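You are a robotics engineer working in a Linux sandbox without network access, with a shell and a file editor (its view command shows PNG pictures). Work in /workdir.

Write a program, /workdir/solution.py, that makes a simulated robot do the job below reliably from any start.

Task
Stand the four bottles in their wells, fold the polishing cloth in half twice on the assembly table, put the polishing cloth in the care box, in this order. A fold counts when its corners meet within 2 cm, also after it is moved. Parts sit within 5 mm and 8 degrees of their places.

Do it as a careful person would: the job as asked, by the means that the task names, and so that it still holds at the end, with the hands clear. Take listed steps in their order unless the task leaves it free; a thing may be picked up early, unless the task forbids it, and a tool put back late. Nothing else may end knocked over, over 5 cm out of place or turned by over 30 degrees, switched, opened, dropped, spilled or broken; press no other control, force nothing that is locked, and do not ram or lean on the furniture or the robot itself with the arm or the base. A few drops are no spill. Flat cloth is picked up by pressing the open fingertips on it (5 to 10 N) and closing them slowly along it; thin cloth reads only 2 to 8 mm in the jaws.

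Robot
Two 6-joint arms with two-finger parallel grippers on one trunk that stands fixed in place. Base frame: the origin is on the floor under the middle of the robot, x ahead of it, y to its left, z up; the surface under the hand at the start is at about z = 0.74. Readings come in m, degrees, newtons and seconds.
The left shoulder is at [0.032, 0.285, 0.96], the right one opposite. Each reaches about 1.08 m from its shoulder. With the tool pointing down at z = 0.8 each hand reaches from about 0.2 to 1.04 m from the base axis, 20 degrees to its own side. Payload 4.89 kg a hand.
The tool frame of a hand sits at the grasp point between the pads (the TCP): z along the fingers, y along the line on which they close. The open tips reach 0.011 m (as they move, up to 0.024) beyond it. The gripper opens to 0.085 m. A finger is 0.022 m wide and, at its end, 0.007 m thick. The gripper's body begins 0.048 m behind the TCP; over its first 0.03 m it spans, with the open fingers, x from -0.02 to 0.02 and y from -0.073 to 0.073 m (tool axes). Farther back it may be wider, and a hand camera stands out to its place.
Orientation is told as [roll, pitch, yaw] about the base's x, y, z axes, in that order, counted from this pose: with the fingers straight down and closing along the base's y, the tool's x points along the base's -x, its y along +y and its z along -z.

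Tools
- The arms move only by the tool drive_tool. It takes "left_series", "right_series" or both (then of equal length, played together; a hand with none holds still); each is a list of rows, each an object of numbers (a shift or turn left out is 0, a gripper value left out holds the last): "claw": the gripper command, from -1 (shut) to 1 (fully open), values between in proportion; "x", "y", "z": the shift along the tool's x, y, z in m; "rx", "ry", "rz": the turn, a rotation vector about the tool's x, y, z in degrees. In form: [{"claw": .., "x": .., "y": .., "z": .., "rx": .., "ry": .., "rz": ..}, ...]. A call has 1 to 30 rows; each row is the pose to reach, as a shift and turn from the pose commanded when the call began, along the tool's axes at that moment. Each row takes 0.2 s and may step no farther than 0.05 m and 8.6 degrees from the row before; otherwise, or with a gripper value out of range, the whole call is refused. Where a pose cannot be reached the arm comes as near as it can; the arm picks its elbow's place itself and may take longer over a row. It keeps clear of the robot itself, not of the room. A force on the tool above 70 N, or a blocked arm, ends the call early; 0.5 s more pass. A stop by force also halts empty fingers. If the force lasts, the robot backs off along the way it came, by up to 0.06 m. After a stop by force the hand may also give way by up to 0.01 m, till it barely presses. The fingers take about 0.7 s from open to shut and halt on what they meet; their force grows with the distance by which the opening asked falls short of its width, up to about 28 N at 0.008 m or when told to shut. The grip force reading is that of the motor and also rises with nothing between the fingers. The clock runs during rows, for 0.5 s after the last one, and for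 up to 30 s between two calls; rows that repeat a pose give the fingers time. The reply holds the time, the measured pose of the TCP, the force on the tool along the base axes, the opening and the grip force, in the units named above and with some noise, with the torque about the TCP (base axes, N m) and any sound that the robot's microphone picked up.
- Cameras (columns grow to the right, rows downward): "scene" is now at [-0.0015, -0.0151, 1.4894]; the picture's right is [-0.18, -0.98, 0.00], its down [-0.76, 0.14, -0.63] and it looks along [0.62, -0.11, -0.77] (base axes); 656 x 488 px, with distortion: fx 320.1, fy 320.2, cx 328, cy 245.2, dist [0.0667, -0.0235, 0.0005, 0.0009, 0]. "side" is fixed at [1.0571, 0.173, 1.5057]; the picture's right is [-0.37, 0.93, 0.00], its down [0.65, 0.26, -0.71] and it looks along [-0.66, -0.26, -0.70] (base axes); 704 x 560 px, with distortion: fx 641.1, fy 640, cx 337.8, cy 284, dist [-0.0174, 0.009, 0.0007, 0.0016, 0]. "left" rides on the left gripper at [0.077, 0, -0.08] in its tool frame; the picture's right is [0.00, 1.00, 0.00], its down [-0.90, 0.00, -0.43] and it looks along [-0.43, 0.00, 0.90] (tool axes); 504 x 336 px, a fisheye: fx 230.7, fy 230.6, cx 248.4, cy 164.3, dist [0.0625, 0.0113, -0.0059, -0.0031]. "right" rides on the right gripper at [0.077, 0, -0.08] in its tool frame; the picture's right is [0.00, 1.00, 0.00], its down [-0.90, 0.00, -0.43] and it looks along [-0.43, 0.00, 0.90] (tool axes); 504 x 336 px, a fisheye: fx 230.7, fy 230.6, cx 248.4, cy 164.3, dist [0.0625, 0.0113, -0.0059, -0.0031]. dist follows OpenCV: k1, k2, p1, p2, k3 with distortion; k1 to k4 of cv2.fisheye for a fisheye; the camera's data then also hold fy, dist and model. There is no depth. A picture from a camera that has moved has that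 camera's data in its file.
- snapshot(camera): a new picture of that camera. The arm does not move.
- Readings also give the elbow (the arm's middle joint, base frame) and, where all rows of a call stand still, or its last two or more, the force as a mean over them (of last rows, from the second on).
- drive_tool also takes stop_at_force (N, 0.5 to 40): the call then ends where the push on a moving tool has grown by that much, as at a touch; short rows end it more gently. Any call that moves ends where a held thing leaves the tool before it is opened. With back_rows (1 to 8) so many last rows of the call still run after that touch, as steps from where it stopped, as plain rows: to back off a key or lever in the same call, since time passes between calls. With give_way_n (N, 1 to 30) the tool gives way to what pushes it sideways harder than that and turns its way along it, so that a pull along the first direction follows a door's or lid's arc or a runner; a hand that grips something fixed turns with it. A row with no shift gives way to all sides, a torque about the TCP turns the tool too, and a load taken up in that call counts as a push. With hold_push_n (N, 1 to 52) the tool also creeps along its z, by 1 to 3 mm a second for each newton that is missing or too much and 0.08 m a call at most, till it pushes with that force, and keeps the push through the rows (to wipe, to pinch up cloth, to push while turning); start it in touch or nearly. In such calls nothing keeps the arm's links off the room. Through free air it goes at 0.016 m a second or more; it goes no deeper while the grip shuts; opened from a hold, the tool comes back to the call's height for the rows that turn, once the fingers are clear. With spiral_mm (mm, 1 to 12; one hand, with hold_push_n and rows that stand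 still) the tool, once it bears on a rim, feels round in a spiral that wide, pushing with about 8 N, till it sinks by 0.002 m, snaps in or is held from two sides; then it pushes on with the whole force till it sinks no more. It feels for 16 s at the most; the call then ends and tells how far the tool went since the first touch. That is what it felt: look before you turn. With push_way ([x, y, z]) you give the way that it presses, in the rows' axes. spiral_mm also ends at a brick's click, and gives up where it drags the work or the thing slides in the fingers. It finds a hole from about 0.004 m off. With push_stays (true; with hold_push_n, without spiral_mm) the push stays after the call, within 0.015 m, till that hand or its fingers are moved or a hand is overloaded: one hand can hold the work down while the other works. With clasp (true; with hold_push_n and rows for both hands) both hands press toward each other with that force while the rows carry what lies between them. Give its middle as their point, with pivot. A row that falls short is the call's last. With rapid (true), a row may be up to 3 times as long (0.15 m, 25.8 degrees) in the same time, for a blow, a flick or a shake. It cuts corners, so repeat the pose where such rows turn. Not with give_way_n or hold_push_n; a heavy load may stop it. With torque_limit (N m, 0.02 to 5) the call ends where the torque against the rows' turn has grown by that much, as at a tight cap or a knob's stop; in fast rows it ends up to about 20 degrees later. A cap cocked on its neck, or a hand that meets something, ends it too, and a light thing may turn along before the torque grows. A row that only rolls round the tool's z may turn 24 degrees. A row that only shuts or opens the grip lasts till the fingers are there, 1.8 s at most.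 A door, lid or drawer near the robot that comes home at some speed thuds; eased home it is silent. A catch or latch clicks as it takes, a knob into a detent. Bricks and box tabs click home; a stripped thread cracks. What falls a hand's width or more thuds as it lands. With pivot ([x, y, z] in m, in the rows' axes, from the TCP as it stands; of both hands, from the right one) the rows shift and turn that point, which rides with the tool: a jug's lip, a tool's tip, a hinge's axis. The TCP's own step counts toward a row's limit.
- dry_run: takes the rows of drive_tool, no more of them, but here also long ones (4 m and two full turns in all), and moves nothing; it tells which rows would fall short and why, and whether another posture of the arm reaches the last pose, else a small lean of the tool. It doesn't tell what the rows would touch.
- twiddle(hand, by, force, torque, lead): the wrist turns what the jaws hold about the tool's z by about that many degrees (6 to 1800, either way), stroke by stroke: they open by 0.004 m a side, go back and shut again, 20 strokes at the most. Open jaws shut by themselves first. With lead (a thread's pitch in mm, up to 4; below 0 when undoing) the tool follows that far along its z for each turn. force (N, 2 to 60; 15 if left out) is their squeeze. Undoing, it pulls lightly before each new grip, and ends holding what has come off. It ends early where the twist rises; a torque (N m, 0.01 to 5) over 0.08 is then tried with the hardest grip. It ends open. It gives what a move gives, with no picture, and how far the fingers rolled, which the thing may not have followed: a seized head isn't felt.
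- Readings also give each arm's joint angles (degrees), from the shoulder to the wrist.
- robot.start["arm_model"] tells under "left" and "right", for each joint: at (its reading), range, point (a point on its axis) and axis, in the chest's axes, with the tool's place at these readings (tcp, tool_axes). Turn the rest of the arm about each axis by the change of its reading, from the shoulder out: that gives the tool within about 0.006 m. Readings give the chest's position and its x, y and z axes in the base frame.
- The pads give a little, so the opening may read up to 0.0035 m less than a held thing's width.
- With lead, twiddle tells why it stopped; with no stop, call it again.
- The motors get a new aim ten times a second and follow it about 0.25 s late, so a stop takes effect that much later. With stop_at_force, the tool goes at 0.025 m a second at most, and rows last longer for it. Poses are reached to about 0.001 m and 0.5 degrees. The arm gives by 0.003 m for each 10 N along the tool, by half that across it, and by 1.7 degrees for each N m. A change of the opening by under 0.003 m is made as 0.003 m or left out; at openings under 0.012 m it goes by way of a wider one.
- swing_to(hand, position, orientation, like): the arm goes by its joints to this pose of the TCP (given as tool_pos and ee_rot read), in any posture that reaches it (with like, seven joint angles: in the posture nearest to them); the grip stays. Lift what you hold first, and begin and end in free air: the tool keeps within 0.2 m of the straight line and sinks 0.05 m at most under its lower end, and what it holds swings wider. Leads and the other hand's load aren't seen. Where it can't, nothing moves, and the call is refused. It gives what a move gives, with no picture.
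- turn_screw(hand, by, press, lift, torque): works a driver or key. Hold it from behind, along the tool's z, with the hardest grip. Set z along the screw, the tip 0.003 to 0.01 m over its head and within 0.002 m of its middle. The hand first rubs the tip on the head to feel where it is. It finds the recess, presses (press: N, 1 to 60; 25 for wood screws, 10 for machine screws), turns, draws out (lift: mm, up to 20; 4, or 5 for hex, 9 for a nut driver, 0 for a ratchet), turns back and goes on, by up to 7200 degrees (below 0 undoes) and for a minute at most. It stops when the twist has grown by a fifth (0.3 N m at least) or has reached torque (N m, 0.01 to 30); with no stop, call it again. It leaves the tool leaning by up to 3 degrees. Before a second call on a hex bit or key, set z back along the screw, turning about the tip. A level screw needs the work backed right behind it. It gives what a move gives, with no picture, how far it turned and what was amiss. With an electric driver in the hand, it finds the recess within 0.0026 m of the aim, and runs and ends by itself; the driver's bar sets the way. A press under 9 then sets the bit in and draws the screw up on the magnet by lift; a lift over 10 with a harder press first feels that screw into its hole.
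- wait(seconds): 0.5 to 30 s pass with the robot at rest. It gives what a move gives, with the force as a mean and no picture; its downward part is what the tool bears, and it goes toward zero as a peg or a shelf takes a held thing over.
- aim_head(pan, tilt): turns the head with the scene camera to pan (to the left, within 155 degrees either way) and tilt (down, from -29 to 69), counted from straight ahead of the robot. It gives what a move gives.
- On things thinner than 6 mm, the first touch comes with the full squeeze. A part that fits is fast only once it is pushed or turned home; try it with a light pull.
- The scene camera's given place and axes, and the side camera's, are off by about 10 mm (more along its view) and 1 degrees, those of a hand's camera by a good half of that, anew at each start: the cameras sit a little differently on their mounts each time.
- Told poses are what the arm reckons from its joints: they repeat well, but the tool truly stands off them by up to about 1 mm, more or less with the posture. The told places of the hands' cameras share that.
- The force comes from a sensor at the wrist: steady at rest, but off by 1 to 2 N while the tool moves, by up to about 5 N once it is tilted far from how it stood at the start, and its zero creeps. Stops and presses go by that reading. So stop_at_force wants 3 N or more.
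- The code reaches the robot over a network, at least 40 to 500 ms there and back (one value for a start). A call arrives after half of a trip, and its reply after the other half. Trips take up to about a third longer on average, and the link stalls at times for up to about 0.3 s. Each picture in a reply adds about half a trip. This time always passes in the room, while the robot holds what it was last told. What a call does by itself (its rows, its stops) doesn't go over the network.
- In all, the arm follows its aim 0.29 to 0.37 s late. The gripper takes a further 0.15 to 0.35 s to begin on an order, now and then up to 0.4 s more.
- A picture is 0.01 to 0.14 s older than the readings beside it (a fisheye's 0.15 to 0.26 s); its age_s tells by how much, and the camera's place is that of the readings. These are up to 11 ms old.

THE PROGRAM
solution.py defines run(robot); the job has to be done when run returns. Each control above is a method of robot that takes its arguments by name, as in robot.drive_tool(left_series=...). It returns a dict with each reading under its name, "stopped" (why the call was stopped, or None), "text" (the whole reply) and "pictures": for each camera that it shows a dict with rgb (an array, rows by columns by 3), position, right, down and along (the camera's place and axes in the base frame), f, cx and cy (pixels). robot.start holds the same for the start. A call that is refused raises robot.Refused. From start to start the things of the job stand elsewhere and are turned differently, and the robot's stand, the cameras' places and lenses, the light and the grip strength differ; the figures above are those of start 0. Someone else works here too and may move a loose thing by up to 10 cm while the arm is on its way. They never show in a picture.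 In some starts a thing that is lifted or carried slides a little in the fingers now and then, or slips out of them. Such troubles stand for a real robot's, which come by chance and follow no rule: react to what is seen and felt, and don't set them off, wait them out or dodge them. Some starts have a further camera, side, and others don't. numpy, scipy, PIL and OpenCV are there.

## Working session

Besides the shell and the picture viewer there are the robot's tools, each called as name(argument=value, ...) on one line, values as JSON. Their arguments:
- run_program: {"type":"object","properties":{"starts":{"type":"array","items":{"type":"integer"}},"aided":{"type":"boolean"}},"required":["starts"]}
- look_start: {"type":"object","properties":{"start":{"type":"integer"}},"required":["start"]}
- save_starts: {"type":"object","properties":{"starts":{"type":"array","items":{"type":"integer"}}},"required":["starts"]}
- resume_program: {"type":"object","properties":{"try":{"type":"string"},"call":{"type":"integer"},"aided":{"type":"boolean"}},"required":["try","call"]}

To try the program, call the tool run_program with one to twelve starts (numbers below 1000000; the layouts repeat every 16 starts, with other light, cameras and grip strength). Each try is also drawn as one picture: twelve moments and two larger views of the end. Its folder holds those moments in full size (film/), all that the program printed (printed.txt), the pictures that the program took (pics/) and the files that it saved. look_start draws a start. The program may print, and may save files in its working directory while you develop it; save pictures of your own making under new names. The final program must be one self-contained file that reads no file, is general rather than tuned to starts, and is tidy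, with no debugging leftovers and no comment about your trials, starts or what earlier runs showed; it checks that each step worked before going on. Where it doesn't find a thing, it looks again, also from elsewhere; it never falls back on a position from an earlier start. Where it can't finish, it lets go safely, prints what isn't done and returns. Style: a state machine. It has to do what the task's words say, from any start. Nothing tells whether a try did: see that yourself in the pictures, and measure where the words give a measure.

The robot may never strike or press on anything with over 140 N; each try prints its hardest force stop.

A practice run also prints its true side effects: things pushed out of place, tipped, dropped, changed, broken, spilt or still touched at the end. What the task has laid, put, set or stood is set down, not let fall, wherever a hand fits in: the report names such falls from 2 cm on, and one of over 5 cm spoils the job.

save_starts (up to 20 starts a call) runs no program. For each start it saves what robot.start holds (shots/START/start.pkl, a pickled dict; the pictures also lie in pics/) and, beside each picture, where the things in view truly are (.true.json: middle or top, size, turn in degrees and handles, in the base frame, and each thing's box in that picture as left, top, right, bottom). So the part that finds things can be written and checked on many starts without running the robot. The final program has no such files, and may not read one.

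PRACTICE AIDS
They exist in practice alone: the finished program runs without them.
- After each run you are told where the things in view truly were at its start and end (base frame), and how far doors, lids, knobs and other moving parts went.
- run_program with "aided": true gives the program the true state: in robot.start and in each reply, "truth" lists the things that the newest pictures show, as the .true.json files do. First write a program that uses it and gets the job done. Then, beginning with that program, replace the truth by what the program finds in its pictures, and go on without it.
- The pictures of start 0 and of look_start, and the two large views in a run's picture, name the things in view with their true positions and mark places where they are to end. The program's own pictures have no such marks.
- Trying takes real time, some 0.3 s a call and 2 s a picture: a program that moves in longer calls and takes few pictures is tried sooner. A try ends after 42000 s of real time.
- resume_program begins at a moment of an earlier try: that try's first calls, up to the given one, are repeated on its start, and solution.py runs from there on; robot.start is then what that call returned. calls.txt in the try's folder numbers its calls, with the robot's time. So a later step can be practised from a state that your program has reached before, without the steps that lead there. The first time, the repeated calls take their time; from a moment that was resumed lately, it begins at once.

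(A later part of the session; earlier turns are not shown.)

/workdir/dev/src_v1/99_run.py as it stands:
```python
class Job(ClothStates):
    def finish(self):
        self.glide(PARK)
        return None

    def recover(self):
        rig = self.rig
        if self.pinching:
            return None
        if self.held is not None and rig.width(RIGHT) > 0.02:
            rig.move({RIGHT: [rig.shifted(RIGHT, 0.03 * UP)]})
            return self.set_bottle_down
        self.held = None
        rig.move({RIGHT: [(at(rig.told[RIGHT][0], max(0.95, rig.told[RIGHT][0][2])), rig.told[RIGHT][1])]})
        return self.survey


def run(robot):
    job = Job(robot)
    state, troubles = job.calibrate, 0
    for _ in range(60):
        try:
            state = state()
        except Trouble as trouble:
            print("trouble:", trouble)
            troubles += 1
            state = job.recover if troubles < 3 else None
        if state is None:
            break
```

resume_program(try="081_start187", call=161, aided=true)

```text
start 187: the program ran to its end; ended at 381 s after 17 calls; force stops 0; side effects: none; picture: runs/086_start187/film.png
truly, at the start (base frame, m): sealer bottle middle [0.676, -0.107, 0.806], turned 94.0 degrees; cleaner bottle middle [0.567, 0.052, 0.765], turned 178.0 degrees; polish bottle middle [0.401, 0.009, 0.757], turned 0.0 degrees; filler bottle middle [0.563, -0.137, 0.793], turned 61.0 degrees; polishing cloth middle [0.539, 0.174, 0.765], its own corners [[0.616, 0.23, 0.744], [0.548, 0.15, 0.742], [0.468, 0.272, 0.744], [0.622, 0.099, 0.751]], 21% lying open; assembly table top [0.71, -0.09, 0.74], turned -90.0 degrees; care box top [0.484, -0.285, 0.756], turned -90.0 degrees; care box middle [0.52, -0.285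, 0.774], turned -90.0 degrees; care kit board middle [0.52, -0.23, 0.746], turned -90.0 degrees
truly, at the end (base frame, m): sealer bottle middle [0.637, -0.203, 0.81], turned 104.0 degrees; cleaner bottle middle [0.637, -0.262, 0.818], turned 106.0 degrees; polish bottle middle [0.637, -0.32, 0.803], turned -176.0 degrees; filler bottle middle [0.637, -0.37, 0.797], turned 71.0 degrees; polishing cloth middle [0.506, -0.254, 0.769], its own corners [[0.442, -0.176, 0.792], [0.445, -0.175, 0.759], [0.446, -0.175, 0.764], [0.45, -0.175, 0.783]], 25% lying open; assembly table top [0.71, -0.09, 0.74], turned -90.0 degrees; care box top [0.484, -0.285, 0.756], turned -90.0 degrees; care kit board middle [0.52, -0.23, 0.746], turned -90.0 degrees; care box middle [0.52, -0.285, 0.774], turned -90.0 degrees; blue tile middle [0.425, -0.18, 0.444], turned -92.0 degrees; yellow tile middle [0.425, -0.26, 0.444], turned -178.0 degrees
QUEUE a2.q 15:04:21
  == fold stowed c0-c1 [-7.  0. 18.] c3-c1 [ 1.  4. 12.] c2-c1 [1. 2. 5.] max 9 
F [-0.1  0.1  2.8]
  == fold down c0-c1 [-6. -1. 19.] c3-c1 [ 1.  4. 12.] c2-c1 [1. 2. 5.] max 9 
  == fold leg 0.02 -0.005 F[ 0.  -1.   1.9] c0-c1 [-6.  1. 21.] c3-c1 [ 2.  4. 13.] c2-c1 [2. 3. 6.] max 9 
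  == fold leg 0.028 0.009 F[-0.9 -2.2  2.1] c0-c1 [-3. -2. 30.] c3-c1 [ 5.  1. 22.] c2-c1 [1. 1. 5.] max 9 
  == fold END c0-c1 [-3. -1. 33.] c3-c1 [ 5.  0. 24.] c2-c1 [1. 0. 5.] max 8 
END 15:11:16
```

resume_program(try="081_start187", call=161, aided=true)

```text
start 187: the program ran to its end; ended at 381 s after 18 calls; force stops 0; side effects: none; picture: runs/087_start187/film.png
truly, at the start (base frame, m): sealer bottle middle [0.676, -0.107, 0.806], turned 94.0 degrees; cleaner bottle middle [0.567, 0.052, 0.765], turned 178.0 degrees; polish bottle middle [0.401, 0.009, 0.757], turned 0.0 degrees; filler bottle middle [0.563, -0.137, 0.793], turned 61.0 degrees; polishing cloth middle [0.539, 0.174, 0.765], its own corners [[0.616, 0.23, 0.744], [0.548, 0.15, 0.742], [0.468, 0.272, 0.744], [0.622, 0.099, 0.751]], 21% lying open; assembly table top [0.71, -0.09, 0.74], turned -90.0 degrees; care box top [0.484, -0.285, 0.756], turned -90.0 degrees; care box middle [0.52, -0.285, 0.774], turned -90.0 degrees; care kit board middle [0.52, -0.23, 0.746], turned -90.0 degrees
truly, at the end (base frame, m): sealer bottle middle [0.637, -0.203, 0.81], turned 104.0 degrees; cleaner bottle middle [0.637, -0.262, 0.818], turned 106.0 degrees; polish bottle middle [0.637, -0.32, 0.803], turned -176.0 degrees; filler bottle middle [0.637, -0.37, 0.797], turned 71.0 degrees; polishing cloth middle [0.476, -0.27, 0.768], its own corners [[0.427, -0.177, 0.778], [0.427, -0.177, 0.759], [0.431, -0.175, 0.764], [0.434, -0.175, 0.77]], 27% lying open; assembly table top [0.71, -0.09, 0.74], turned -90.0 degrees; care box top [0.484, -0.285, 0.756], turned -90.0 degrees; care kit board middle [0.52, -0.23, 0.746], turned -90.0 degrees; care box middle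 [0.52, -0.285, 0.774], turned -90.0 degrees; blue tile middle [0.425, -0.18, 0.444], turned -92.0 degrees; yellow tile middle [0.425, -0.26, 0.444], turned -178.0 degrees
QUEUE a3.q 15:12:33
  == fold stowed c0-c1 [-6. -5. 24.] c3-c1 [ 8.  6. 13.] c2-c1 [4. 6. 5.] max 18 
F [-0.2  0.7  2.4]
  == fold down c0-c1 [-5. -5. 18.] c3-c1 [ 8.  6. 11.] c2-c1 [4. 5. 5.] max 17 
  == fold leg 0 0.005 F[ 0.  -1.7  2.4] c0-c1 [-4. -4. 17.] c3-c1 [ 8.  3. 11.] c2-c1 [4. 3. 5.] max 14 
  == fold leg 0.0 0.005 F[-0.2 -0.4  0.4] c0-c1 [-5. -1. 18.] c3-c1 [ 8.  3. 11.] c2-c1 [4. 3. 5.] max 14 
  == fold leg 0.015 0.009 F[-0.8 -0.7  0.8] c0-c1 [ 7.  1. 18.] c3-c1 [ 7.  2. 11.] c2-c1 [4. 2. 5.] max 7 
  == fold END c0-c1 [ 0.  0. 19.] c3-c1 [ 7.  2. 11.] c2-c1 [4. 2. 5.] max 7 
END 15:18:50
```

```bash
cd /workdir; cat src/10_geometry.py src/20_gripper.py src/30_shot.py
```

```text
import collections
import functools
import math

import cv2
import numpy as np
from scipy import ndimage
from scipy.optimize import least_squares
from scipy.spatial.transform import Rotation

TABLE = 0.74
UP = np.array([0.0, 0.0, 1.0])
TOOL_DOWN = np.diag([-1.0, 1.0, -1.0])
OPEN = 0.085


# ---------------------------------------------------------------- geometry

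def unit(v):
    v = np.asarray(v, float)
    return v / max(np.linalg.norm(v), 1e-12)


def at(xy, z):
    return np.array([xy[0], xy[1], z], float)


def heading(degrees):
    return np.array([math.cos(math.radians(degrees)), math.sin(math.radians(degrees)), 0.0])


def bearing(v):
    return math.degrees(math.atan2(v[1], v[0]))


def wrap(degrees):
    return (degrees + 180.0) % 360.0 - 180.0


def turn(axis, degrees):
    return Rotation.from_rotvec(unit(axis) * math.radians(degrees)).as_matrix()


def turn_onto(a, b):
    """The least turn that takes the direction a to the direction b."""
    return turn(np.cross(a, b) + 1e-12, angle(a, b))


def angle(a, b):
    return math.degrees(math.acos(np.clip(unit(a) @ unit(b), -1.0, 1.0)))


def angle_between_frames(a, b):
    return math.degrees(Rotation.from_matrix(a.T @ b).magnitude())


def rpy(roll=0.0, pitch=0.0, yaw=0.0):
    return Rotation.from_euler("xyz", [roll, pitch, yaw], degrees=True).as_matrix() @ TOOL_DOWN


def to_rpy(frame):
    return Rotation.from_matrix(frame @ TOOL_DOWN).as_euler("xyz", degrees=True)


def frame_about(z):
    """Right-handed axes, as columns, whose third one is z."""
    z = unit(z)
    x = unit(np.cross([0.0, 1.0, 0.0] if abs(z[1]) < 0.8 else [1.0, 0.0, 0.0], z))
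    return np.column_stack([x, np.cross(z, x), z])


def down_frame(camera):
    """The fingers straight down, with the camera on this side."""
    x = unit(camera * [1, 1, 0])
    return np.column_stack([x, np.cross(x, UP), -UP])


def tip_reach(width):
    """How far the fingertips reach beyond the TCP at this opening."""
    return math.sqrt(0.057 ** 2 - (width / 2 - 0.006) ** 2) - 0.033


def sample(image, uv, outside=0.0):
    uv = np.asarray(uv, np.float32)
    flat = uv.reshape(-1, 2)
    rows = -(-len(flat) // 1024)
    grid = np.zeros((rows * 1024, 2), np.float32)
    grid[:len(flat)] = flat
    out = cv2.remap(image, grid.reshape(rows, 1024, 2), None, cv2.INTER_LINEAR,
                    borderValue=(outside,) * 4)
    return out.reshape((rows * 1024,) + image.shape[2:])[:len(flat)].reshape(uv.shape[:-1] + image.shape[2:])


class Lens:
    """A placed camera: where points fall in its picture, and the rays of its pixels."""

    def __init__(self, picture, fix=None):
        u, _, vt = np.linalg.svd(np.column_stack([picture["right"], picture["down"], picture["along"]]))
        self.told_axes, self.told_place = u @ vt, np.array(picture["position"], float)
        self.focal = np.array([picture["f"], picture.get("fy", picture["f"])])
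        self.centre = np.array([picture["cx"], picture["cy"]])
        self.dist = np.array(picture.get("dist", np.zeros(5)), float)
        self.fisheye = picture.get("model") == "fisheye"
        self.size = picture["rgb"].shape[1::-1]
        self.correct(np.zeros(6) if fix is None else fix)

    def correct(self, fix):
        """Apply a mount error: a shift (m) and a turn (rad) in the camera's own axes."""
        self.place = self.told_place + self.told_axes @ fix[:3]
        self.axes = self.told_axes @ Rotation.from_rotvec(fix[3:]).as_matrix()

    def _bend(self, theta):
        k, t2 = self.dist, theta * theta
        return theta * (1 + t2 * (k[0] + t2 * (k[1] + t2 * (k[2] + t2 * k[3]))))

    def project(self, points):
        c = (np.asarray(points, float) - self.place) @ self.axes
        off = np.maximum(np.hypot(c[..., 0], c[..., 1]), 1e-9)
        theta = np.arctan2(off, c[..., 2])
        limit = 1.35 if self.fisheye else 1.05
        if self.fisheye:
            radius = self._bend(np.minimum(theta, limit))
        else:
            r, k = np.tan(np.minimum(theta, limit)), self.dist
            radius = r * (1 + r * r * (k[0] + r * r * (k[1] + r * r * k[4])))
        radius = np.where(theta > limit, radius + 10 * (theta - limit) + 1, radius)
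        return c[..., :2] * (radius / off)[..., None] * self.focal + self.centre

    def rays(self, uv):
        xy = (np.asarray(uv, float) - self.centre) / self.focal
        radius = np.maximum(np.hypot(xy[..., 0], xy[..., 1]), 1e-9)
        grid = np.linspace(0, 1.35 if self.fisheye else 1.05, 400)
        if self.fisheye:
            table = self._bend(grid)
        else:
            r, k = np.tan(grid), self.dist
            table = np.maximum.accumulate(r * (1 + r * r * (k[0] + r * r * (k[1] + r * r * k[4]))))
        theta = np.interp(radius, table, grid)
        c = np.concatenate([xy * (np.sin(theta) / radius)[..., None], np.cos(theta)[..., None]], -1)
        return c @ self.axes.T

    def on_level(self, uv, z):
        d = self.rays(uv)
        return self.place + d * ((z - self.place[2]) / np.minimum(d[..., 2], -0.02))[..., None]


class Grid:
    """A level map: rows run along the base's x, columns along its y."""

    def __init__(self, centre, half, cell):
        half = np.broadcast_to(half, 2)
        self.origin, self.cell = np.asarray(centre[:2], float) - half, cell
        self.shape = tuple(int(round(2 * h / cell)) + 1 for h in half)

    def points(self, z):
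        i, j = np.indices(self.shape)
        return np.stack([self.origin[0] + i * self.cell, self.origin[1] + j * self.cell, np.full(self.shape, z)], -1)

    def xy(self, uv):
        return self.origin + np.asarray(uv, float)[..., ::-1] * self.cell

    def uv(self, xy):
        return ((np.asarray(xy, float)[..., :2] - self.origin) / self.cell)[..., ::-1]
# ---------------------------------------------------------------- the gripper and its camera

# Edges of one half of the open gripper's outline as its own camera sees it (tool frame, mm).
OUTLINE = np.array([
    [[10.6, 48.0, 9.3], [10.6, 43.5, 9.0]], [[9.0, 42.35, 10.7], [-9.0, 42.4, 10.4]],
    [[-10.3, 42.6, 7.0], [-10.25, 42.6, -22.0]], [[12.9, 70.1, -68.4], [12.7, 73.3, -43.8]],
    [[7.85, 65.1, -32.5], [8.1, 60.0, -30.85]], [[11.15, 13.8, -48.25], [11.15, 7.8, -48.25]],
    [[11.1, 6.2, -48.65], [11.0, 0.8, -50.05]]]) / 1000
CAMERA_AT = np.array([0.0768, 0.0, -0.0806])
CAMERA_AXES = np.array([[0.0, -0.9025, -0.4307], [1.0, 0.0, 0.0], [0.0, -0.4307, 0.9025]])
MIRROR = np.array([1.0, -1.0, 1.0])


def in_tool_frame(picture):
    """The same picture, with its camera placed in the tool's own frame."""
    return dict(picture, position=CAMERA_AT, right=CAMERA_AXES[:, 0], down=CAMERA_AXES[:, 1],
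                along=CAMERA_AXES[:, 2])


def calibrate_mount(pictures):
    """The mount error of a hand camera, from the outline of its open fingers; None if that isn't seen.

    The dark fingers stand out best against the brightest of the pictures' backgrounds."""
    lens = Lens(in_tool_frame(pictures[0]))
    red = np.max([picture["rgb"][..., 0] for picture in pictures], axis=0).astype(np.float32)
    share = np.linspace(0, 1, 10)[None, :, None]
    half = (OUTLINE[:, :1] * (1 - share) + OUTLINE[:, 1:] * share).reshape(-1, 3)
    along = np.repeat(OUTLINE[:, 1] - OUTLINE[:, 0], 10, axis=0)
    points, along = np.vstack([half, half * MIRROR]), np.vstack([along, -along * MIRROR])

    def outward():
        uv = lens.project(points)
        t = lens.project(points + 0.01 * along) - uv
        return uv, t[:, ::-1] * [-1, 1] / np.linalg.norm(t, axis=1)[:, None]

    uv, normal = outward()
    steps = np.arange(-0.018, 0.0181, 0.001)
    shifts = np.stack(np.meshgrid(steps, steps, steps[::2]), -1).reshape(-1, 3)
    moved = lens.project(points[None] - (shifts @ lens.axes.T)[:, None])
    soft = cv2.GaussianBlur(red, (0, 0), 1.5)
    contrast = sample(soft, moved + 3 * normal, np.nan) - sample(soft, moved - 3 * normal, np.nan)
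    fix = np.r_[shifts[np.nan_to_num(np.clip(contrast, -40, 60)).sum(1).argmax()], 0, 0, 0]
    spread = np.array([0.009] * 3 + [0.018] * 3)
    for span in (5, 3, 2):
        lens.correct(fix)
        uv, normal = outward()
        offset, strength = find_edges(red, uv, normal, span)
        good = strength > 2
        edge = uv + offset[:, None] * normal

        def misfit(x):
            lens.correct(x)
            return np.r_[((lens.project(points) - edge) * normal).sum(1)[good], x / spread]

        fit = least_squares(misfit, fix, loss="soft_l1", f_scale=0.4, x_scale=0.001)
        fix = fit.x
    return fix if good.sum() > 55 and np.median(np.abs(fit.fun)) < 0.35 else None


def find_edges(image, uv, normal, span):
    """Where, within span pixels along each normal, the image rises most steeply, and how steeply."""
    offsets = np.arange(-span - 1, span + 1.01, 0.25)
    profile = sample(image, uv[:, None] + offsets[None, :, None] * normal[:, None], np.nan)
    slope = ndimage.gaussian_filter1d(profile, 3, order=1, mode="nearest")
    whole = np.isfinite(slope).all(1)
    slope = np.nan_to_num(slope)
    best, rows = slope.argmax(1), np.arange(len(uv))
    inner = np.clip(best, 2, len(offsets) - 3)
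    a, b, c = slope[rows, inner - 1], slope[rows, inner], slope[rows, inner + 1]
    fine = np.clip(0.5 * (a - c) / np.minimum(a - 2 * b + c, -1e-9), -1, 1)
    return offsets[inner] + 0.25 * fine, np.where(whole & (best == inner), b, 0.0)


def block(x, y, z, step=1.0):
    """Points on the faces of a box that spans the ranges x, y and z."""
    lines = [np.linspace(a, b, max(2, int(math.ceil(abs(b - a) / step)) + 1)) for a, b in (x, y, z)]
    grid = np.stack(np.meshgrid(*lines, indexing="ij"), -1)
    face = np.ones(grid.shape[:3], bool)
    face[1:-1, 1:-1, 1:-1] = False
    return grid[face]


def drum(radius, z, step=1.0, count=16):
    """Points on a cylinder about the z axis."""
    ring = radius * np.array([heading(a) for a in np.arange(count) * 360 / count])
    levels = np.linspace(z[0], z[1], max(2, int(math.ceil(abs(z[1] - z[0]) / step)) + 1))
    return np.vstack([ring + level * UP for level in levels])


def finger_parts(width, step=1.0):
    """The convex parts of both fingers at this opening, as points in the tool frame."""
    h, e = width / 2, tip_reach(width)
    knuckle = block((-0.0195, 0.0195), (h + 0.001, h + 0.013), (e - 0.052, e - 0.039), step)
    outer = block((-0.0135, 0.0135), (h + 0.019, h + 0.032), (e - 0.057, e - 0.043), step)
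    hinge = block((-0.0195, 0.0195), (0.007, 0.019), (-0.09, -0.08), step)
    elbow = block((-0.0135, 0.0135), (0.055, 0.069), (-0.098, -0.086), step)
    pad = block((-0.011, 0.011), (h, h + 0.0072), (e - 0.0375, e), step)
    back = np.vstack([block((-0.007, 0.007), (h, h + 0.011), (e - 0.012, e - 0.007), step),
                      block((-0.008, 0.008), (h, h + 0.016), (e - 0.045, e - 0.036), step)])
    parts = [pad, back, np.vstack([knuckle, outer])]
    for a, b in ((knuckle, hinge), (outer, elbow)):
        parts.append(np.vstack([a, b, (a + b.mean(0) - a.mean(0)) * 0.5 + a * 0.5]))
    return parts + [part * MIRROR for part in parts]


def palm_parts(step=1.0):
    return [block((-0.013, 0.013), (-0.015, 0.015), (-0.06, -0.048), step),
            block((-0.02, 0.02), (-0.03, 0.03), (-0.08, -0.056), step),
            block((-0.032, 0.032), (-0.032, 0.032), (-0.1, -0.078), step)]


def gripper_mask(picture, fix, width):
    """The pixels of a hand camera's picture that its own gripper may cover."""
    lens = Lens(in_tool_frame(picture), fix)
    mask = np.zeros(picture["rgb"].shape[:2], np.uint8)
    for part in finger_parts(width) + palm_parts():
        uv = np.clip(lens.project(part), -500, 1500)
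        cv2.fillConvexPoly(mask, cv2.convexHull(np.round(uv).astype(np.int32)), 1)
    return cv2.dilate(mask, np.ones((5, 5), np.uint8)) > 0
# ---------------------------------------------------------------- pictures and colours

def ramp(value, low, high):
    return np.clip((value - low) / (high - low), 0.0, 1.0)


def chroma(rgb):
    """Red and blue against green, as logarithms, and the brightness."""
    soft = cv2.GaussianBlur(rgb.astype(np.float32), (0, 0), 0.7) + 4
    return np.log(soft[..., 0] / soft[..., 1]), np.log(soft[..., 2] / soft[..., 1]), soft[..., 1]


def wood_tint(picture):
    """The commonest colour of the bright middle of a picture that looks down on the table."""
    red, blue, light = chroma(picture["rgb"])
    rows, cols = light.shape
    middle = (slice(rows // 5, rows), slice(cols // 8, -cols // 8))
    bright = light[middle] > np.percentile(light[middle], 55)
    values = np.stack([red[middle][bright], blue[middle][bright]], -1)
    tint = np.median(values, 0)
    for _ in range(5):
        tint = values[np.linalg.norm(values - tint, axis=1) < 0.06].mean(0)
    return tint


class Shot:
    """A hand camera's picture, sorted by colour; colours count from that of the table's wood."""

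    def __init__(self, picture, fix, tint, width):
        self.lens = Lens(picture, fix)
        self.rgb = picture["rgb"].astype(np.float32)
        red, blue, light = chroma(picture["rgb"])
        self.red, self.blue = red - np.float32(tint[0]), blue - np.float32(tint[1])
        rows, cols = np.indices(light.shape)
        off_axis = np.hypot(cols - self.lens.centre[0], rows - self.lens.centre[1]) / self.lens.focal[0]
        self.known = (~gripper_mask(picture, fix, width) & (off_axis < 1.12)).astype(np.float32)
        woody = (np.hypot(self.red - 0.03, self.blue + 0.02) < 0.1) & (self.known > 0)
        self.light = light / np.float32(np.percentile(light[woody], 88) if woody.sum() > 2000 else 160.0)
        self._maps = {}

    def colour(self, name):
        """How much each pixel looks like the named material, from 0 to 1."""
        if name not in self._maps:
            r, b, light = self.red, self.blue, self.light
            neutral = ramp(b, 0.05, 0.14) * ramp(r, -0.5, -0.36) * ramp(r + b, 0.3, 0.2)
            self._maps[name] = {
                "white": lambda: neutral * ramp(light, 0.38, 0.56),
                "grey": lambda: neutral * ramp(light, 0.28, 0.44) * ramp(light, 1.45, 1.25),
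                "glare": lambda: neutral * ramp(light, 1.05, 0.85),
                "black": lambda: ramp(b, 0.04, 0.16) * ramp(r, -0.5, -0.36) * ramp(r + b, 0.42, 0.28)
                * ramp(light, 0.62, 0.42),
                "teal": lambda: ramp(r, -0.26, -0.46) * ramp(b, 0.04, 0.16),
                "orange": lambda: ramp(r - b, 0.25, 0.45) * ramp(r, 0.04, 0.12),
                "green": lambda: ramp(r, -0.14, -0.38) * ramp(b, 0.12, 0.02),
                "slate": lambda: ramp(b, 0.12, 0.26) * ramp(r, -0.46, -0.34) * ramp(r, 0.0, -0.08)
                * ramp(light, 0.8, 0.6),
                "card": lambda: ramp(r - b, 0.06, 0.13) * ramp(r - b, 0.42, 0.3),
                "brown": lambda: ramp(np.abs(r - b - 0.06), 0.26, 0.2) * ramp(np.abs(r + b - 0.03), 0.17, 0.12),
                "wood": lambda: ramp(np.abs(r - b), 0.16, 0.11) * ramp(b, 0.12, 0.07)
                * ramp(np.abs(cv2.GaussianBlur(r + b, (0, 0), 2) + 0.02), 0.085, 0.055),
            }[name]().astype(np.float32)
        return self._maps[name]


def level_map(shots, name, grid, z, bottles=()):
    """The named colour on a level plane, averaged over the shots, and where any of them sees that plane."""
    points, value, seen = grid.points(z), 0.0, 0.0
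    for shot in shots:
        known = shot.known * ~silhouette_mask(shot.lens, bottles)
        layers = sample(np.dstack([shot.colour(name) * known, known]), shot.lens.project(points))
        value, seen = value + layers[..., 0], seen + layers[..., 1]
    return (value / np.maximum(seen, 1e-3)).astype(np.float32), seen > 0.5
```

```bash
cd /workdir; cat src/80_job.py src/99_run.py
```

```text
# ---------------------------------------------------------------- the job

MOST_STEPS, MOST_TROUBLES = 110, 10
PARK = {LEFT: (np.array([0.42, 0.5, 1.05]), rpy()), RIGHT: (np.array([0.45, -0.4, 1.05]), rpy())}
OVERVIEWS = [{arm: (np.array([x, y, 1.08]) + 0.225 * side, rpy(0, pitch, 0)) for arm, side in SIDES.items()}
             for x, y, pitch in ((0.6, -0.025, 20), (0.5, 0.1, 35), (0.66, -0.13, 15))]


class Handling:
    """What the states share: the robot, what is known of the room, and ways to look and to get about."""

    def __init__(self, robot):
        self.rig, self.room = Rig(robot), Room()
        self.mishaps = Trouble, robot.Refused, ValueError, IndexError, cv2.error
        self.kind = self.grasp = self.held = self.gripped_at = None
        self.cloth_at = self.outline = self.corners = None
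        self.folds, self.skew, self.lower, self.pinching = 0, None, [], []
        self.spread = self.layered = self.stowed = False
        self.overview, self.tries = [], collections.Counter()

    def travel(self, arm, goal, opening=None, pause=0):
        """Take the hand, and a bottle that it holds, over what is in the way to the goal."""
        rig = self.rig
        load = self.held if arm is RIGHT else None
        width = max(rig.width(arm), opening or 0.0)
        way = route(self.room, arm, rig.told[arm], goal, width, load)
        if way is None:
            middle = at(arm.base + 0.62 * unit((goal[0] - arm.base) * [1, 1, 0]), 1.02)
            middle = middle, arm.rolled(middle, -UP, arm.roll(*goal))
            first = route(self.room, arm, rig.told[arm], middle, width, load, gap=0.004)
            second = route(self.room, arm, middle, goal, width, load, gap=0.004)
            if first is None or second is None:
                raise Trouble(f"no free way for the {arm.name} hand")
            way = first + second
        rig.go({arm: [(*pose, None) for pose in way[:-1]] + [(*goal, opening)]}, pause=pause)

    def glide(self, goals, opening=None):
        """Take empty hands high over the table to their goals, and let them come to rest."""
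        rig = self.rig

        def over(arm, pose):
            return pose if pose[0][2] >= CRUISE else within_reach(arm, at(pose[0], CRUISE), pose[1])

        rig.go({arm: [over(arm, rig.told[arm]), (*over(arm, goal), opening), goal] for arm, goal in goals.items()}, pause=1)

    def aside(self, arm):
        """A pose in which this hand is well out of the way of the other one at the cloth."""
        position, frame = PARK[arm]
        return position + max(0.0, 0.36 - (position - self.cloth_at) @ SIDES[arm]) * SIDES[arm], frame

    def look(self, arm, spot, height, pitch=22.0):
        """A shot from about this height over the spot, or from as near to there as the arm reaches."""
        frame = rpy(0, pitch, 0)
        self.glide({arm: within_reach(arm, at(spot, height) - frame @ CAMERA_AT, frame)}, OPEN)
        return self.rig.shot(arm)

    def find_bottles(self, shots, kinds):
        """Update these bottles from the shots; one that isn't seen is forgotten."""
        room = self.room
        for kind in kinds:
            room.bottles.pop(kind.name, None)
        for kind in kinds:
            bottle = find_bottle(shots, kind, room)
            if bottle is not None:
                room.bottles[kind.name] = bottle

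    def look_over_table(self):
        """Look over the table from several places and find the box, the bottles and the cloth."""
        room = self.room
        side = room.box.point(-0.116, 0.22, 0.0)
        shots = [self.look(RIGHT, side + shift, 1.1) for shift in ([-0.06, 0.04, 0], [0.2, 0.02, 0], [0.1, -0.17, 0])]
        self.locate_box(shots)
        room.map_cloth(shots)
        self.find_bottles(shots, KINDS)
        for shift in ([-0.15, 0.0, 0], [0.0, 0.3, 0], [0.3, 0.15, 0], [0.0, -0.35, 0]):
            missing = [kind for kind in KINDS if kind.name not in room.bottles]
            if missing:
                shots += [self.look(RIGHT, side + shift + offset, 1.08) for offset in ([0, 0, 0], [0.08, -0.08, 0])]
                self.find_bottles(shots[-3:], missing)
        room.map_table(shots + self.overview[1:])
        room.map_cloth(shots)

    def locate_box(self, shots):
        """Fit the box by its empty wells or, if they are not where they were, search for it anew."""
        room = self.room
        empty = [kind for kind in KINDS if not self.placed(kind)]
        bottles = [room.bottles[kind.name] for kind in KINDS if kind not in empty]
        box, share = refine_box(shots, room.box, empty, bottles) if empty else (room.box, 0.0)
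        if share < 0.6:
            box = find_box(shots, bottles)
            if box is None:
                raise Trouble("the care box is not seen")
            if empty:
                box = refine_box(shots, box, empty, bottles)[0]
            elif np.linalg.norm(box.origin - room.box.origin) < 0.012:
                box = room.box
        if not any(room.bottles):
            room.board = box
        room.box = box

    def placed(self, kind):
        return kind.name in self.room.bottles and self.room.box.holds(self.room.bottles[kind.name])

    def bottles_stand(self, shot):
        """Whether each bottle stands in its well, by the shot or, where that leaves a doubt, by a wider look."""
        room = self.room
        if not all(rate_bottle([Evidence(shot, kind, room.others(kind))], Bottle(kind, room.box.well(kind), UP)).match > 0.3
                   for kind in KINDS):
            self.look_over_table()
        return all(map(self.placed, KINDS))

    def check_hold(self):
        """See that the bottle is in the fingers and, if it has slid there, how it now sits."""
        rig, held = self.rig, self.held
        if abs(self.gripped_at - 2 * held.kind.radius + 0.001) > 0.0045 or rig.width(RIGHT) < self.gripped_at - 0.0012:
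            self.held = slid(held, MOST_SLIDE)
            raise Trouble(f"the {held.kind.name} bottle is not held by its body")
        found = find_held(rig.shot(RIGHT, in_tool_frame(rig.picture(RIGHT))), held)
        if found.match > 0.6 and (np.linalg.norm(found.foot - held.foot) > 0.008 or angle(found.axis, held.axis) > 5):
            self.held = found

    def let_go(self, opening, retreat):
        """Open the right hand, and leave the bottle where it now is."""
        rig = self.rig
        self.room.bottles[self.kind.name] = from_tool(self.held, rig.pose(RIGHT))
        rig.grip({RIGHT: opening})
        self.held = None
        rig.go({RIGHT: [rig.shifted(RIGHT, shift) for shift in retreat]}, pause=1)


class BottleStates(Handling):

    def calibrate(self):
        """Learn each hand camera's mount error and colour cast, and find the care box."""
        rig, room, pairs = self.rig, self.room, []
        for looks in reversed(OVERVIEWS):
            rig.go({arm: [(at(rig.told[arm][0], max(1.05, rig.told[arm][0][2])), rig.told[arm][1], OPEN), (*pose, OPEN)]
                    for arm, pose in looks.items()}, pause=2)
            pairs.insert(0, {arm: rig.picture(arm) for arm in looks})
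        for arm in SIDES:
            rig.fix[arm], rig.tint[arm] = calibrate_mount([pair[arm] for pair in pairs]), wood_tint(pairs[0][arm])
            if rig.fix[arm] is None:
                raise Trouble(f"the {arm.name} camera does not see its own fingers")
        for pair in pairs:
            self.overview = [rig.shot(arm, pair[arm]) for arm in (RIGHT, LEFT)]
            room.box = room.board = find_box(self.overview)
            if room.box is not None:
                room.map_table(self.overview)
                return self.survey
        raise Trouble("the care box is not seen")

    def survey(self):
        """Find out where everything is, with the left hand out of the way."""
        self.glide({LEFT: PARK[LEFT]})
        self.look_over_table()
        return self.choose_bottle

    def choose_bottle(self):
        """Pick the bottle that is easiest to take next, standing ones first; after a miss, pick another way."""
        room = self.room
        left = [kind for kind in KINDS if not self.placed(kind)]
        if not left:
            return self.check_result if self.stowed else self.find_cloth
        choices = []
        for kind in left:
            if kind.name in room.bottles:
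                ways, misses = grasps(room, room.bottles[kind.name]), max(0, self.tries[kind] - 1)
                for grasp in ways[2 * misses % max(len(ways), 1):][:6]:
                    direct = grasp.slant == 0 or grasp.slant < 90 and upright_place(room, grasp.held, grasp.pose)
                    merit = grasp.merit + 0.02 * (grasp.slant == 0) + 0.03 * bool(direct) + 0.05 * kind.height
                    choices.append((merit - 0.02 * misses, kind, grasp))
                    if direct:
                        break
        if not choices:
            return self.make_room
        _, self.kind, self.grasp = max(choices, key=lambda choice: choice[0])
        return self.take_bottle

    def make_room(self):
        """Where the fingers fit beside no bottle, slide a lying one away from what hems it in."""
        rig, room = self.rig, self.room
        slide = best_slide(room, [kind for kind in KINDS if kind.name in room.bottles and not self.placed(kind)])
        if slide is None:
            raise Trouble("no bottle that is left is seen within reach")
        self.kind, (position, frame), shift = slide
        bottle = room.bottles[self.kind.name]
        self.travel(RIGHT, (position + 0.06 * UP, frame), 1.5 * self.kind.radius, pause=3)
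        seen = self.see_bottle(bottle)
        if seen is not None:
            position = position + (seen.middle - bottle.middle) * [1, 1, 0]
            rig.go({RIGHT: [(position + 0.012 * UP, frame)]})
            idle = rig.force(RIGHT)[2]
            if rig.move({RIGHT: [(position - 0.006 * UP, frame)]}, step=0.004, stop_at_force=3):
                rig.press({RIGHT: idle + 7.0})
                rig.go({RIGHT: [rig.shifted(RIGHT, shift)]}, step=0.008, pause=1)
            rig.move({RIGHT: [rig.shifted(RIGHT, 0.06 * UP)]}, step=0.02)
        return self.survey

    def see_bottle(self, bottle):
        """The bottle as the right hand sees it from close by; None if it or another one has moved."""
        shot = self.rig.shot(RIGHT)
        evidence = [Evidence(shot, bottle.kind, self.room.others(bottle.kind))]
        seen = rate_bottle(evidence, bottle) if 8 < bottle.tilt < 82 else settle_bottle(evidence, bottle)
        moved = seen.match < 0.5 or np.linalg.norm(seen.middle - bottle.middle) > 0.012 or self.others_moved(shot)
        return None if moved else seen

    def take_bottle(self):
        """Look at the bottle from right over it, then grip and lift it."""
        rig, room, kind, grasp = self.rig, self.room, self.kind, self.grasp
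        self.tries[kind] += 1
        bottle = room.bottles[kind.name]
        top = bottle.place(np.vstack([kind.body, kind.cap]))[:, 2].max()
        hover = at(grasp.pose[0], top + 0.05), grasp.pose[1]
        self.travel(RIGHT, hover, grasp.width, pause=3)
        seen = self.see_bottle(bottle)
        if seen is None:
            return self.survey
        room.bottles[kind.name] = seen
        frame = turn_onto(bottle.axis, seen.axis) @ grasp.pose[1]
        position = pose_for(grasp.held, frame, seen.foot)[0]
        rig.go({RIGHT: [(at(position, top + 0.035), frame)]})
        if rig.move({RIGHT: [(position, frame)]}, step=0.02, stop_at_force=5):
            raise Trouble(f"the hand met something at the {kind.name} bottle")
        rig.grip({RIGHT: 0.0})
        self.held, self.gripped_at, grasp.pose = grasp.held, rig.width(RIGHT), (position, frame)
        rig.go({RIGHT: [rig.shifted(RIGHT, 0.035 * UP)]}, step=0.02, pause=1)
        self.check_hold()
        return self.insert_bottle if grasp.slant == 0 else self.set_bottle_down

    def others_moved(self, shot):
        """Whether a loose bottle that should show clearly in the shot is no longer there."""
        for other in self.room.others(self.kind):
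            if not self.placed(other.kind) and np.linalg.norm(other.middle - shot.lens.place) < 0.3:
                evidence = Evidence(shot, other.kind, self.room.others(other.kind))
                shows = sample(evidence.known, shot.lens.project(other.place(other.kind.body))).mean()
                if shows > 0.8 and fit_bottle([evidence], other, np.eye(3)[:2], []).match < 0.2:
                    return True
        return False

    def set_bottle_down(self):
        """Stand the held bottle on a free spot or, failing that, lay it where it can be taken better."""
        rig, room = self.rig, self.room
        goal = upright_place(room, self.held, rig.told[RIGHT]) if self.grasp.slant < 90 else None
        upright = goal is not None
        goal = goal or lying_place(room, self.held, rig.told[RIGHT])
        if goal is None:
            raise Trouble(f"no free place for the {self.kind.name} bottle")
        aim = from_tool(self.held, goal)
        self.travel(RIGHT, (goal[0] + (MOST_SLIDE + 0.01) * UP, goal[1]), pause=1)
        self.check_hold()
        frame = turn_onto(goal[1] @ self.held.axis, aim.axis) @ goal[1]
        position = pose_for(self.held, frame, aim.foot)[0]
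        rig.go({RIGHT: [(position + (MOST_SLIDE + 0.005) * UP, frame)]}, step=0.02)
        rig.move({RIGHT: [(position - 0.006 * UP, frame)]}, step=0.004, stop_at_force=3)
        back = -0.05 * frame[:, 2]
        self.let_go(OPEN if upright else self.grasp.width, [back, back + 0.05 * UP])
        self.room.bottles[self.kind.name] = aim
        self.tries[self.kind] -= upright
        return self.choose_bottle

    def insert_bottle(self):
        """Carry the held bottle over its well, look at both, and lower it in."""
        rig, room, kind = self.rig, self.room, self.kind
        frame = well_frame(room, self.held, rig.told[RIGHT])
        if frame is None:
            raise Trouble(f"no room for the hand at the {kind.name} well")
        peek = room.box.well(kind, BLOCK_TOP + 0.075) - 0.03 * frame[:, 0]
        while clearance(room, RIGHT, pose_for(self.held, frame, peek), rig.width(RIGHT), kind, self.held) < 0.012:
            peek = peek + 0.01 * UP
        self.travel(RIGHT, pose_for(self.held, frame, peek), pause=2)
        self.check_hold()
        shot = rig.shot(RIGHT)
        in_view = room.others(kind) + [from_tool(self.held, rig.pose(RIGHT))]
        empty = [k for k in KINDS if not self.placed(k)]
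        box, share = refine_box([shot], room.box, empty, in_view)
        if share < 0.55:
            box = find_box([shot], in_view)
            if box is not None:
                box, share = refine_box([shot], box, empty, in_view)
            if share < 0.55:
                raise Trouble(f"the {kind.name} well is not seen")
        shift = box.well(kind) - room.box.well(kind)
        for other in room.others(kind):
            if self.placed(other.kind):
                room.bottles[other.kind.name] = Bottle(other.kind, box.well(other.kind), UP)
        room.box = box
        if np.linalg.norm(shift) > 0.008:
            return self.insert_bottle
        well = refine_box([shot], box, [kind], in_view, spans=(1.5,))[0].well(kind)
        frame = turn_onto(frame @ self.held.axis, UP) @ frame
        rig.go({RIGHT: [pose_for(self.held, frame, at(well, z)) for z in (peek[2], BLOCK_TOP + MOST_SLIDE + 0.005)]}, pause=2)
        rig.trim(RIGHT)
        self.lower_into_well()
        top = BOX_FLOOR + kind.height
        self.let_go(2 * kind.radius + 0.009, [(max(top, BOX_FLOOR + 0.124) + 0.045 - rig.told[RIGHT][0][2]) * UP])
        return self.check_well

    def lower_into_well(self):
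        """Go down till the bottle stands on the box's floor; if it meets the rim, try round about, first away from it."""
        rig = self.rig
        idle, (aim, frame), away = (rig.force(RIGHT), rig.moment(RIGHT)), rig.told[RIGHT], None
        for swing in (0, 60, -60, 120, -120, 180, 0, 0):
            foot = from_tool(self.held, rig.pose(RIGHT)).foot
            rig.move({RIGHT: [rig.shifted(RIGHT, (BOX_FLOOR - 0.006 - foot[2]) * UP)]}, step=0.005, stop_at_force=5)
            foot = from_tool(self.held, rig.pose(RIGHT)).foot
            if foot[2] < BOX_FLOOR + 0.005:
                return
            rig.move({RIGHT: [rig.shifted(RIGHT, -0.0025 * UP)]}, pause=2)
            force, moment = rig.force(RIGHT) - idle[0], rig.moment(RIGHT) - idle[1]
            lever = foot - rig.pose(RIGHT)[0]
            if force[2] > 2 and foot[2] < BLOCK_TOP - 0.012 and np.hypot(*force[:2]) < 0.3 * force[2]:
                return
            if foot[2] > BLOCK_TOP - 0.012 and force[2] > 2:
                away = unit(np.cross(moment - np.cross(lever, force), UP)) if away is None else away
                lifted = rig.shifted(RIGHT, 0.006 * UP)
                rig.go({RIGHT: [lifted, (at(aim + 0.0025 * turn(UP, swing) @ away, lifted[0][2]), frame)]})
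            else:
                rig.move({RIGHT: [rig.shifted(RIGHT, np.clip(force * [1, 1, 0] * 0.0002, -0.0015, 0.0015))]})
        raise Trouble(f"the {self.kind.name} bottle does not go into its well")

    def check_well(self):
        """See from above that the bottle stands in its well."""
        room, kind = self.room, self.kind
        evidence = [Evidence(self.rig.shot(RIGHT), kind, room.others(kind))]
        room.bottles[kind.name] = rate_bottle(evidence, Bottle(kind, room.box.well(kind), UP))
        return self.choose_bottle if room.bottles[kind.name].match > 0.35 else self.survey
class Job(ClothStates):
    """The whole state machine. Each state does one step and gives the next state."""

    def recover(self):
        """Free the hands after a step went wrong, and look at things again."""
        self.free_hands()
        if self.room.box is None:
            return self.calibrate
        return self.find_cloth if all(map(self.placed, KINDS)) and not self.stowed else self.survey

    def free_hands(self):
        """Set down what is held, and take both hands up."""
        rig = self.rig
        rig.rest()
        if self.held is not None and rig.width(RIGHT) > 0.015:
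            self.put_bottle_back()
        self.held = None
        if self.pinching:
            self.put_cloth_down()
        for arm in SIDES:
            position, frame = rig.told[arm]
            if position[2] < CRUISE:
                high = at(position, CRUISE + 0.06)
                upright = arm.rolled(high, -UP, np.clip(arm.roll(position, frame), -160, 160))
                rig.move({arm: [(position + 0.06 * UP, frame), within_reach(arm, high, upright)]})

    def put_bottle_back(self):
        """Return the held bottle to where it was taken or, if there is no way there, set it down where it is."""
        rig, (position, frame) = self.rig, self.grasp.pose
        try:
            if np.linalg.norm((rig.told[RIGHT][0] - position)[:2]) > 0.01 or angle_between_frames(rig.told[RIGHT][1], frame) > 5:
                rig.go({RIGHT: [rig.shifted(RIGHT, 0.04 * UP)]})
                self.travel(RIGHT, (position + (MOST_SLIDE + 0.025) * UP, frame))
        except Trouble:
            position, frame = at(rig.told[RIGHT][0], TABLE + 0.025), rig.told[RIGHT][1]
        if rig.width(RIGHT) > 0.015:
            rig.move({RIGHT: [(position - 0.004 * UP, frame)]}, step=0.005, stop_at_force=4)
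            rig.grip({RIGHT: self.grasp.width})

    def put_cloth_down(self):
        """Lower the hands that still hold the cloth onto what lies beneath them, and open them."""
        rig, room = self.rig, self.room
        ways = {}
        for arm in self.pinching:
            position, frame = rig.told[arm]
            if rig.width(arm) > 0.0012 and position[2] > TABLE + 0.05:
                if room.box.outside(position) < 0.08 or not room.at(ndimage.minimum_filter(room.table, 33), position):
                    position = at(folding_place(room) + 0.09 * SIDES[arm], max(position[2], CRUISE))
                    rig.move({arm: [(at(rig.told[arm][0], position[2]), frame), (position, frame)]})
                ways[arm] = [(at(position, TABLE + 0.05), frame)]
        if ways:
            rig.move(ways, step=0.02)
        rig.grip({arm: 0.04 for arm in self.pinching}, lift=0.004)
        self.pinching = []

    def finish(self):
        """Leave the hands empty and clear of the table, and tell what is not done."""
        rig = self.rig
        for _ in range(3):
            try:
                self.free_hands()
                rig.go({arm: [within_reach(arm, at(rig.told[arm][0], 1.05), rig.told[arm][1]), pose]
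                        for arm, pose in PARK.items()})
                break
            except self.mishaps as trouble:
                print(f"finish: {trouble}")
        undone = [f"the {kind.name} bottle is not in its well" for kind in KINDS if not self.placed(kind)]
        if not self.stowed:
            undone += ["the cloth is not folded twice"] * (self.folds < 2) + ["the cloth is not in the care box"]
        print("Not done: " + "; ".join(undone) if undone else "Done.")


def run(robot):
    job = Job(robot)
    state, steps, troubles = job.calibrate, 0, 0
    while state != job.finish and steps < MOST_STEPS and troubles < MOST_TROUBLES:
        steps += 1
        try:
            state = state()
        except job.mishaps as trouble:
            print(f"{state.__name__}: {trouble}")
            state, troubles = job.recover, troubles + 1
    job.finish()
```

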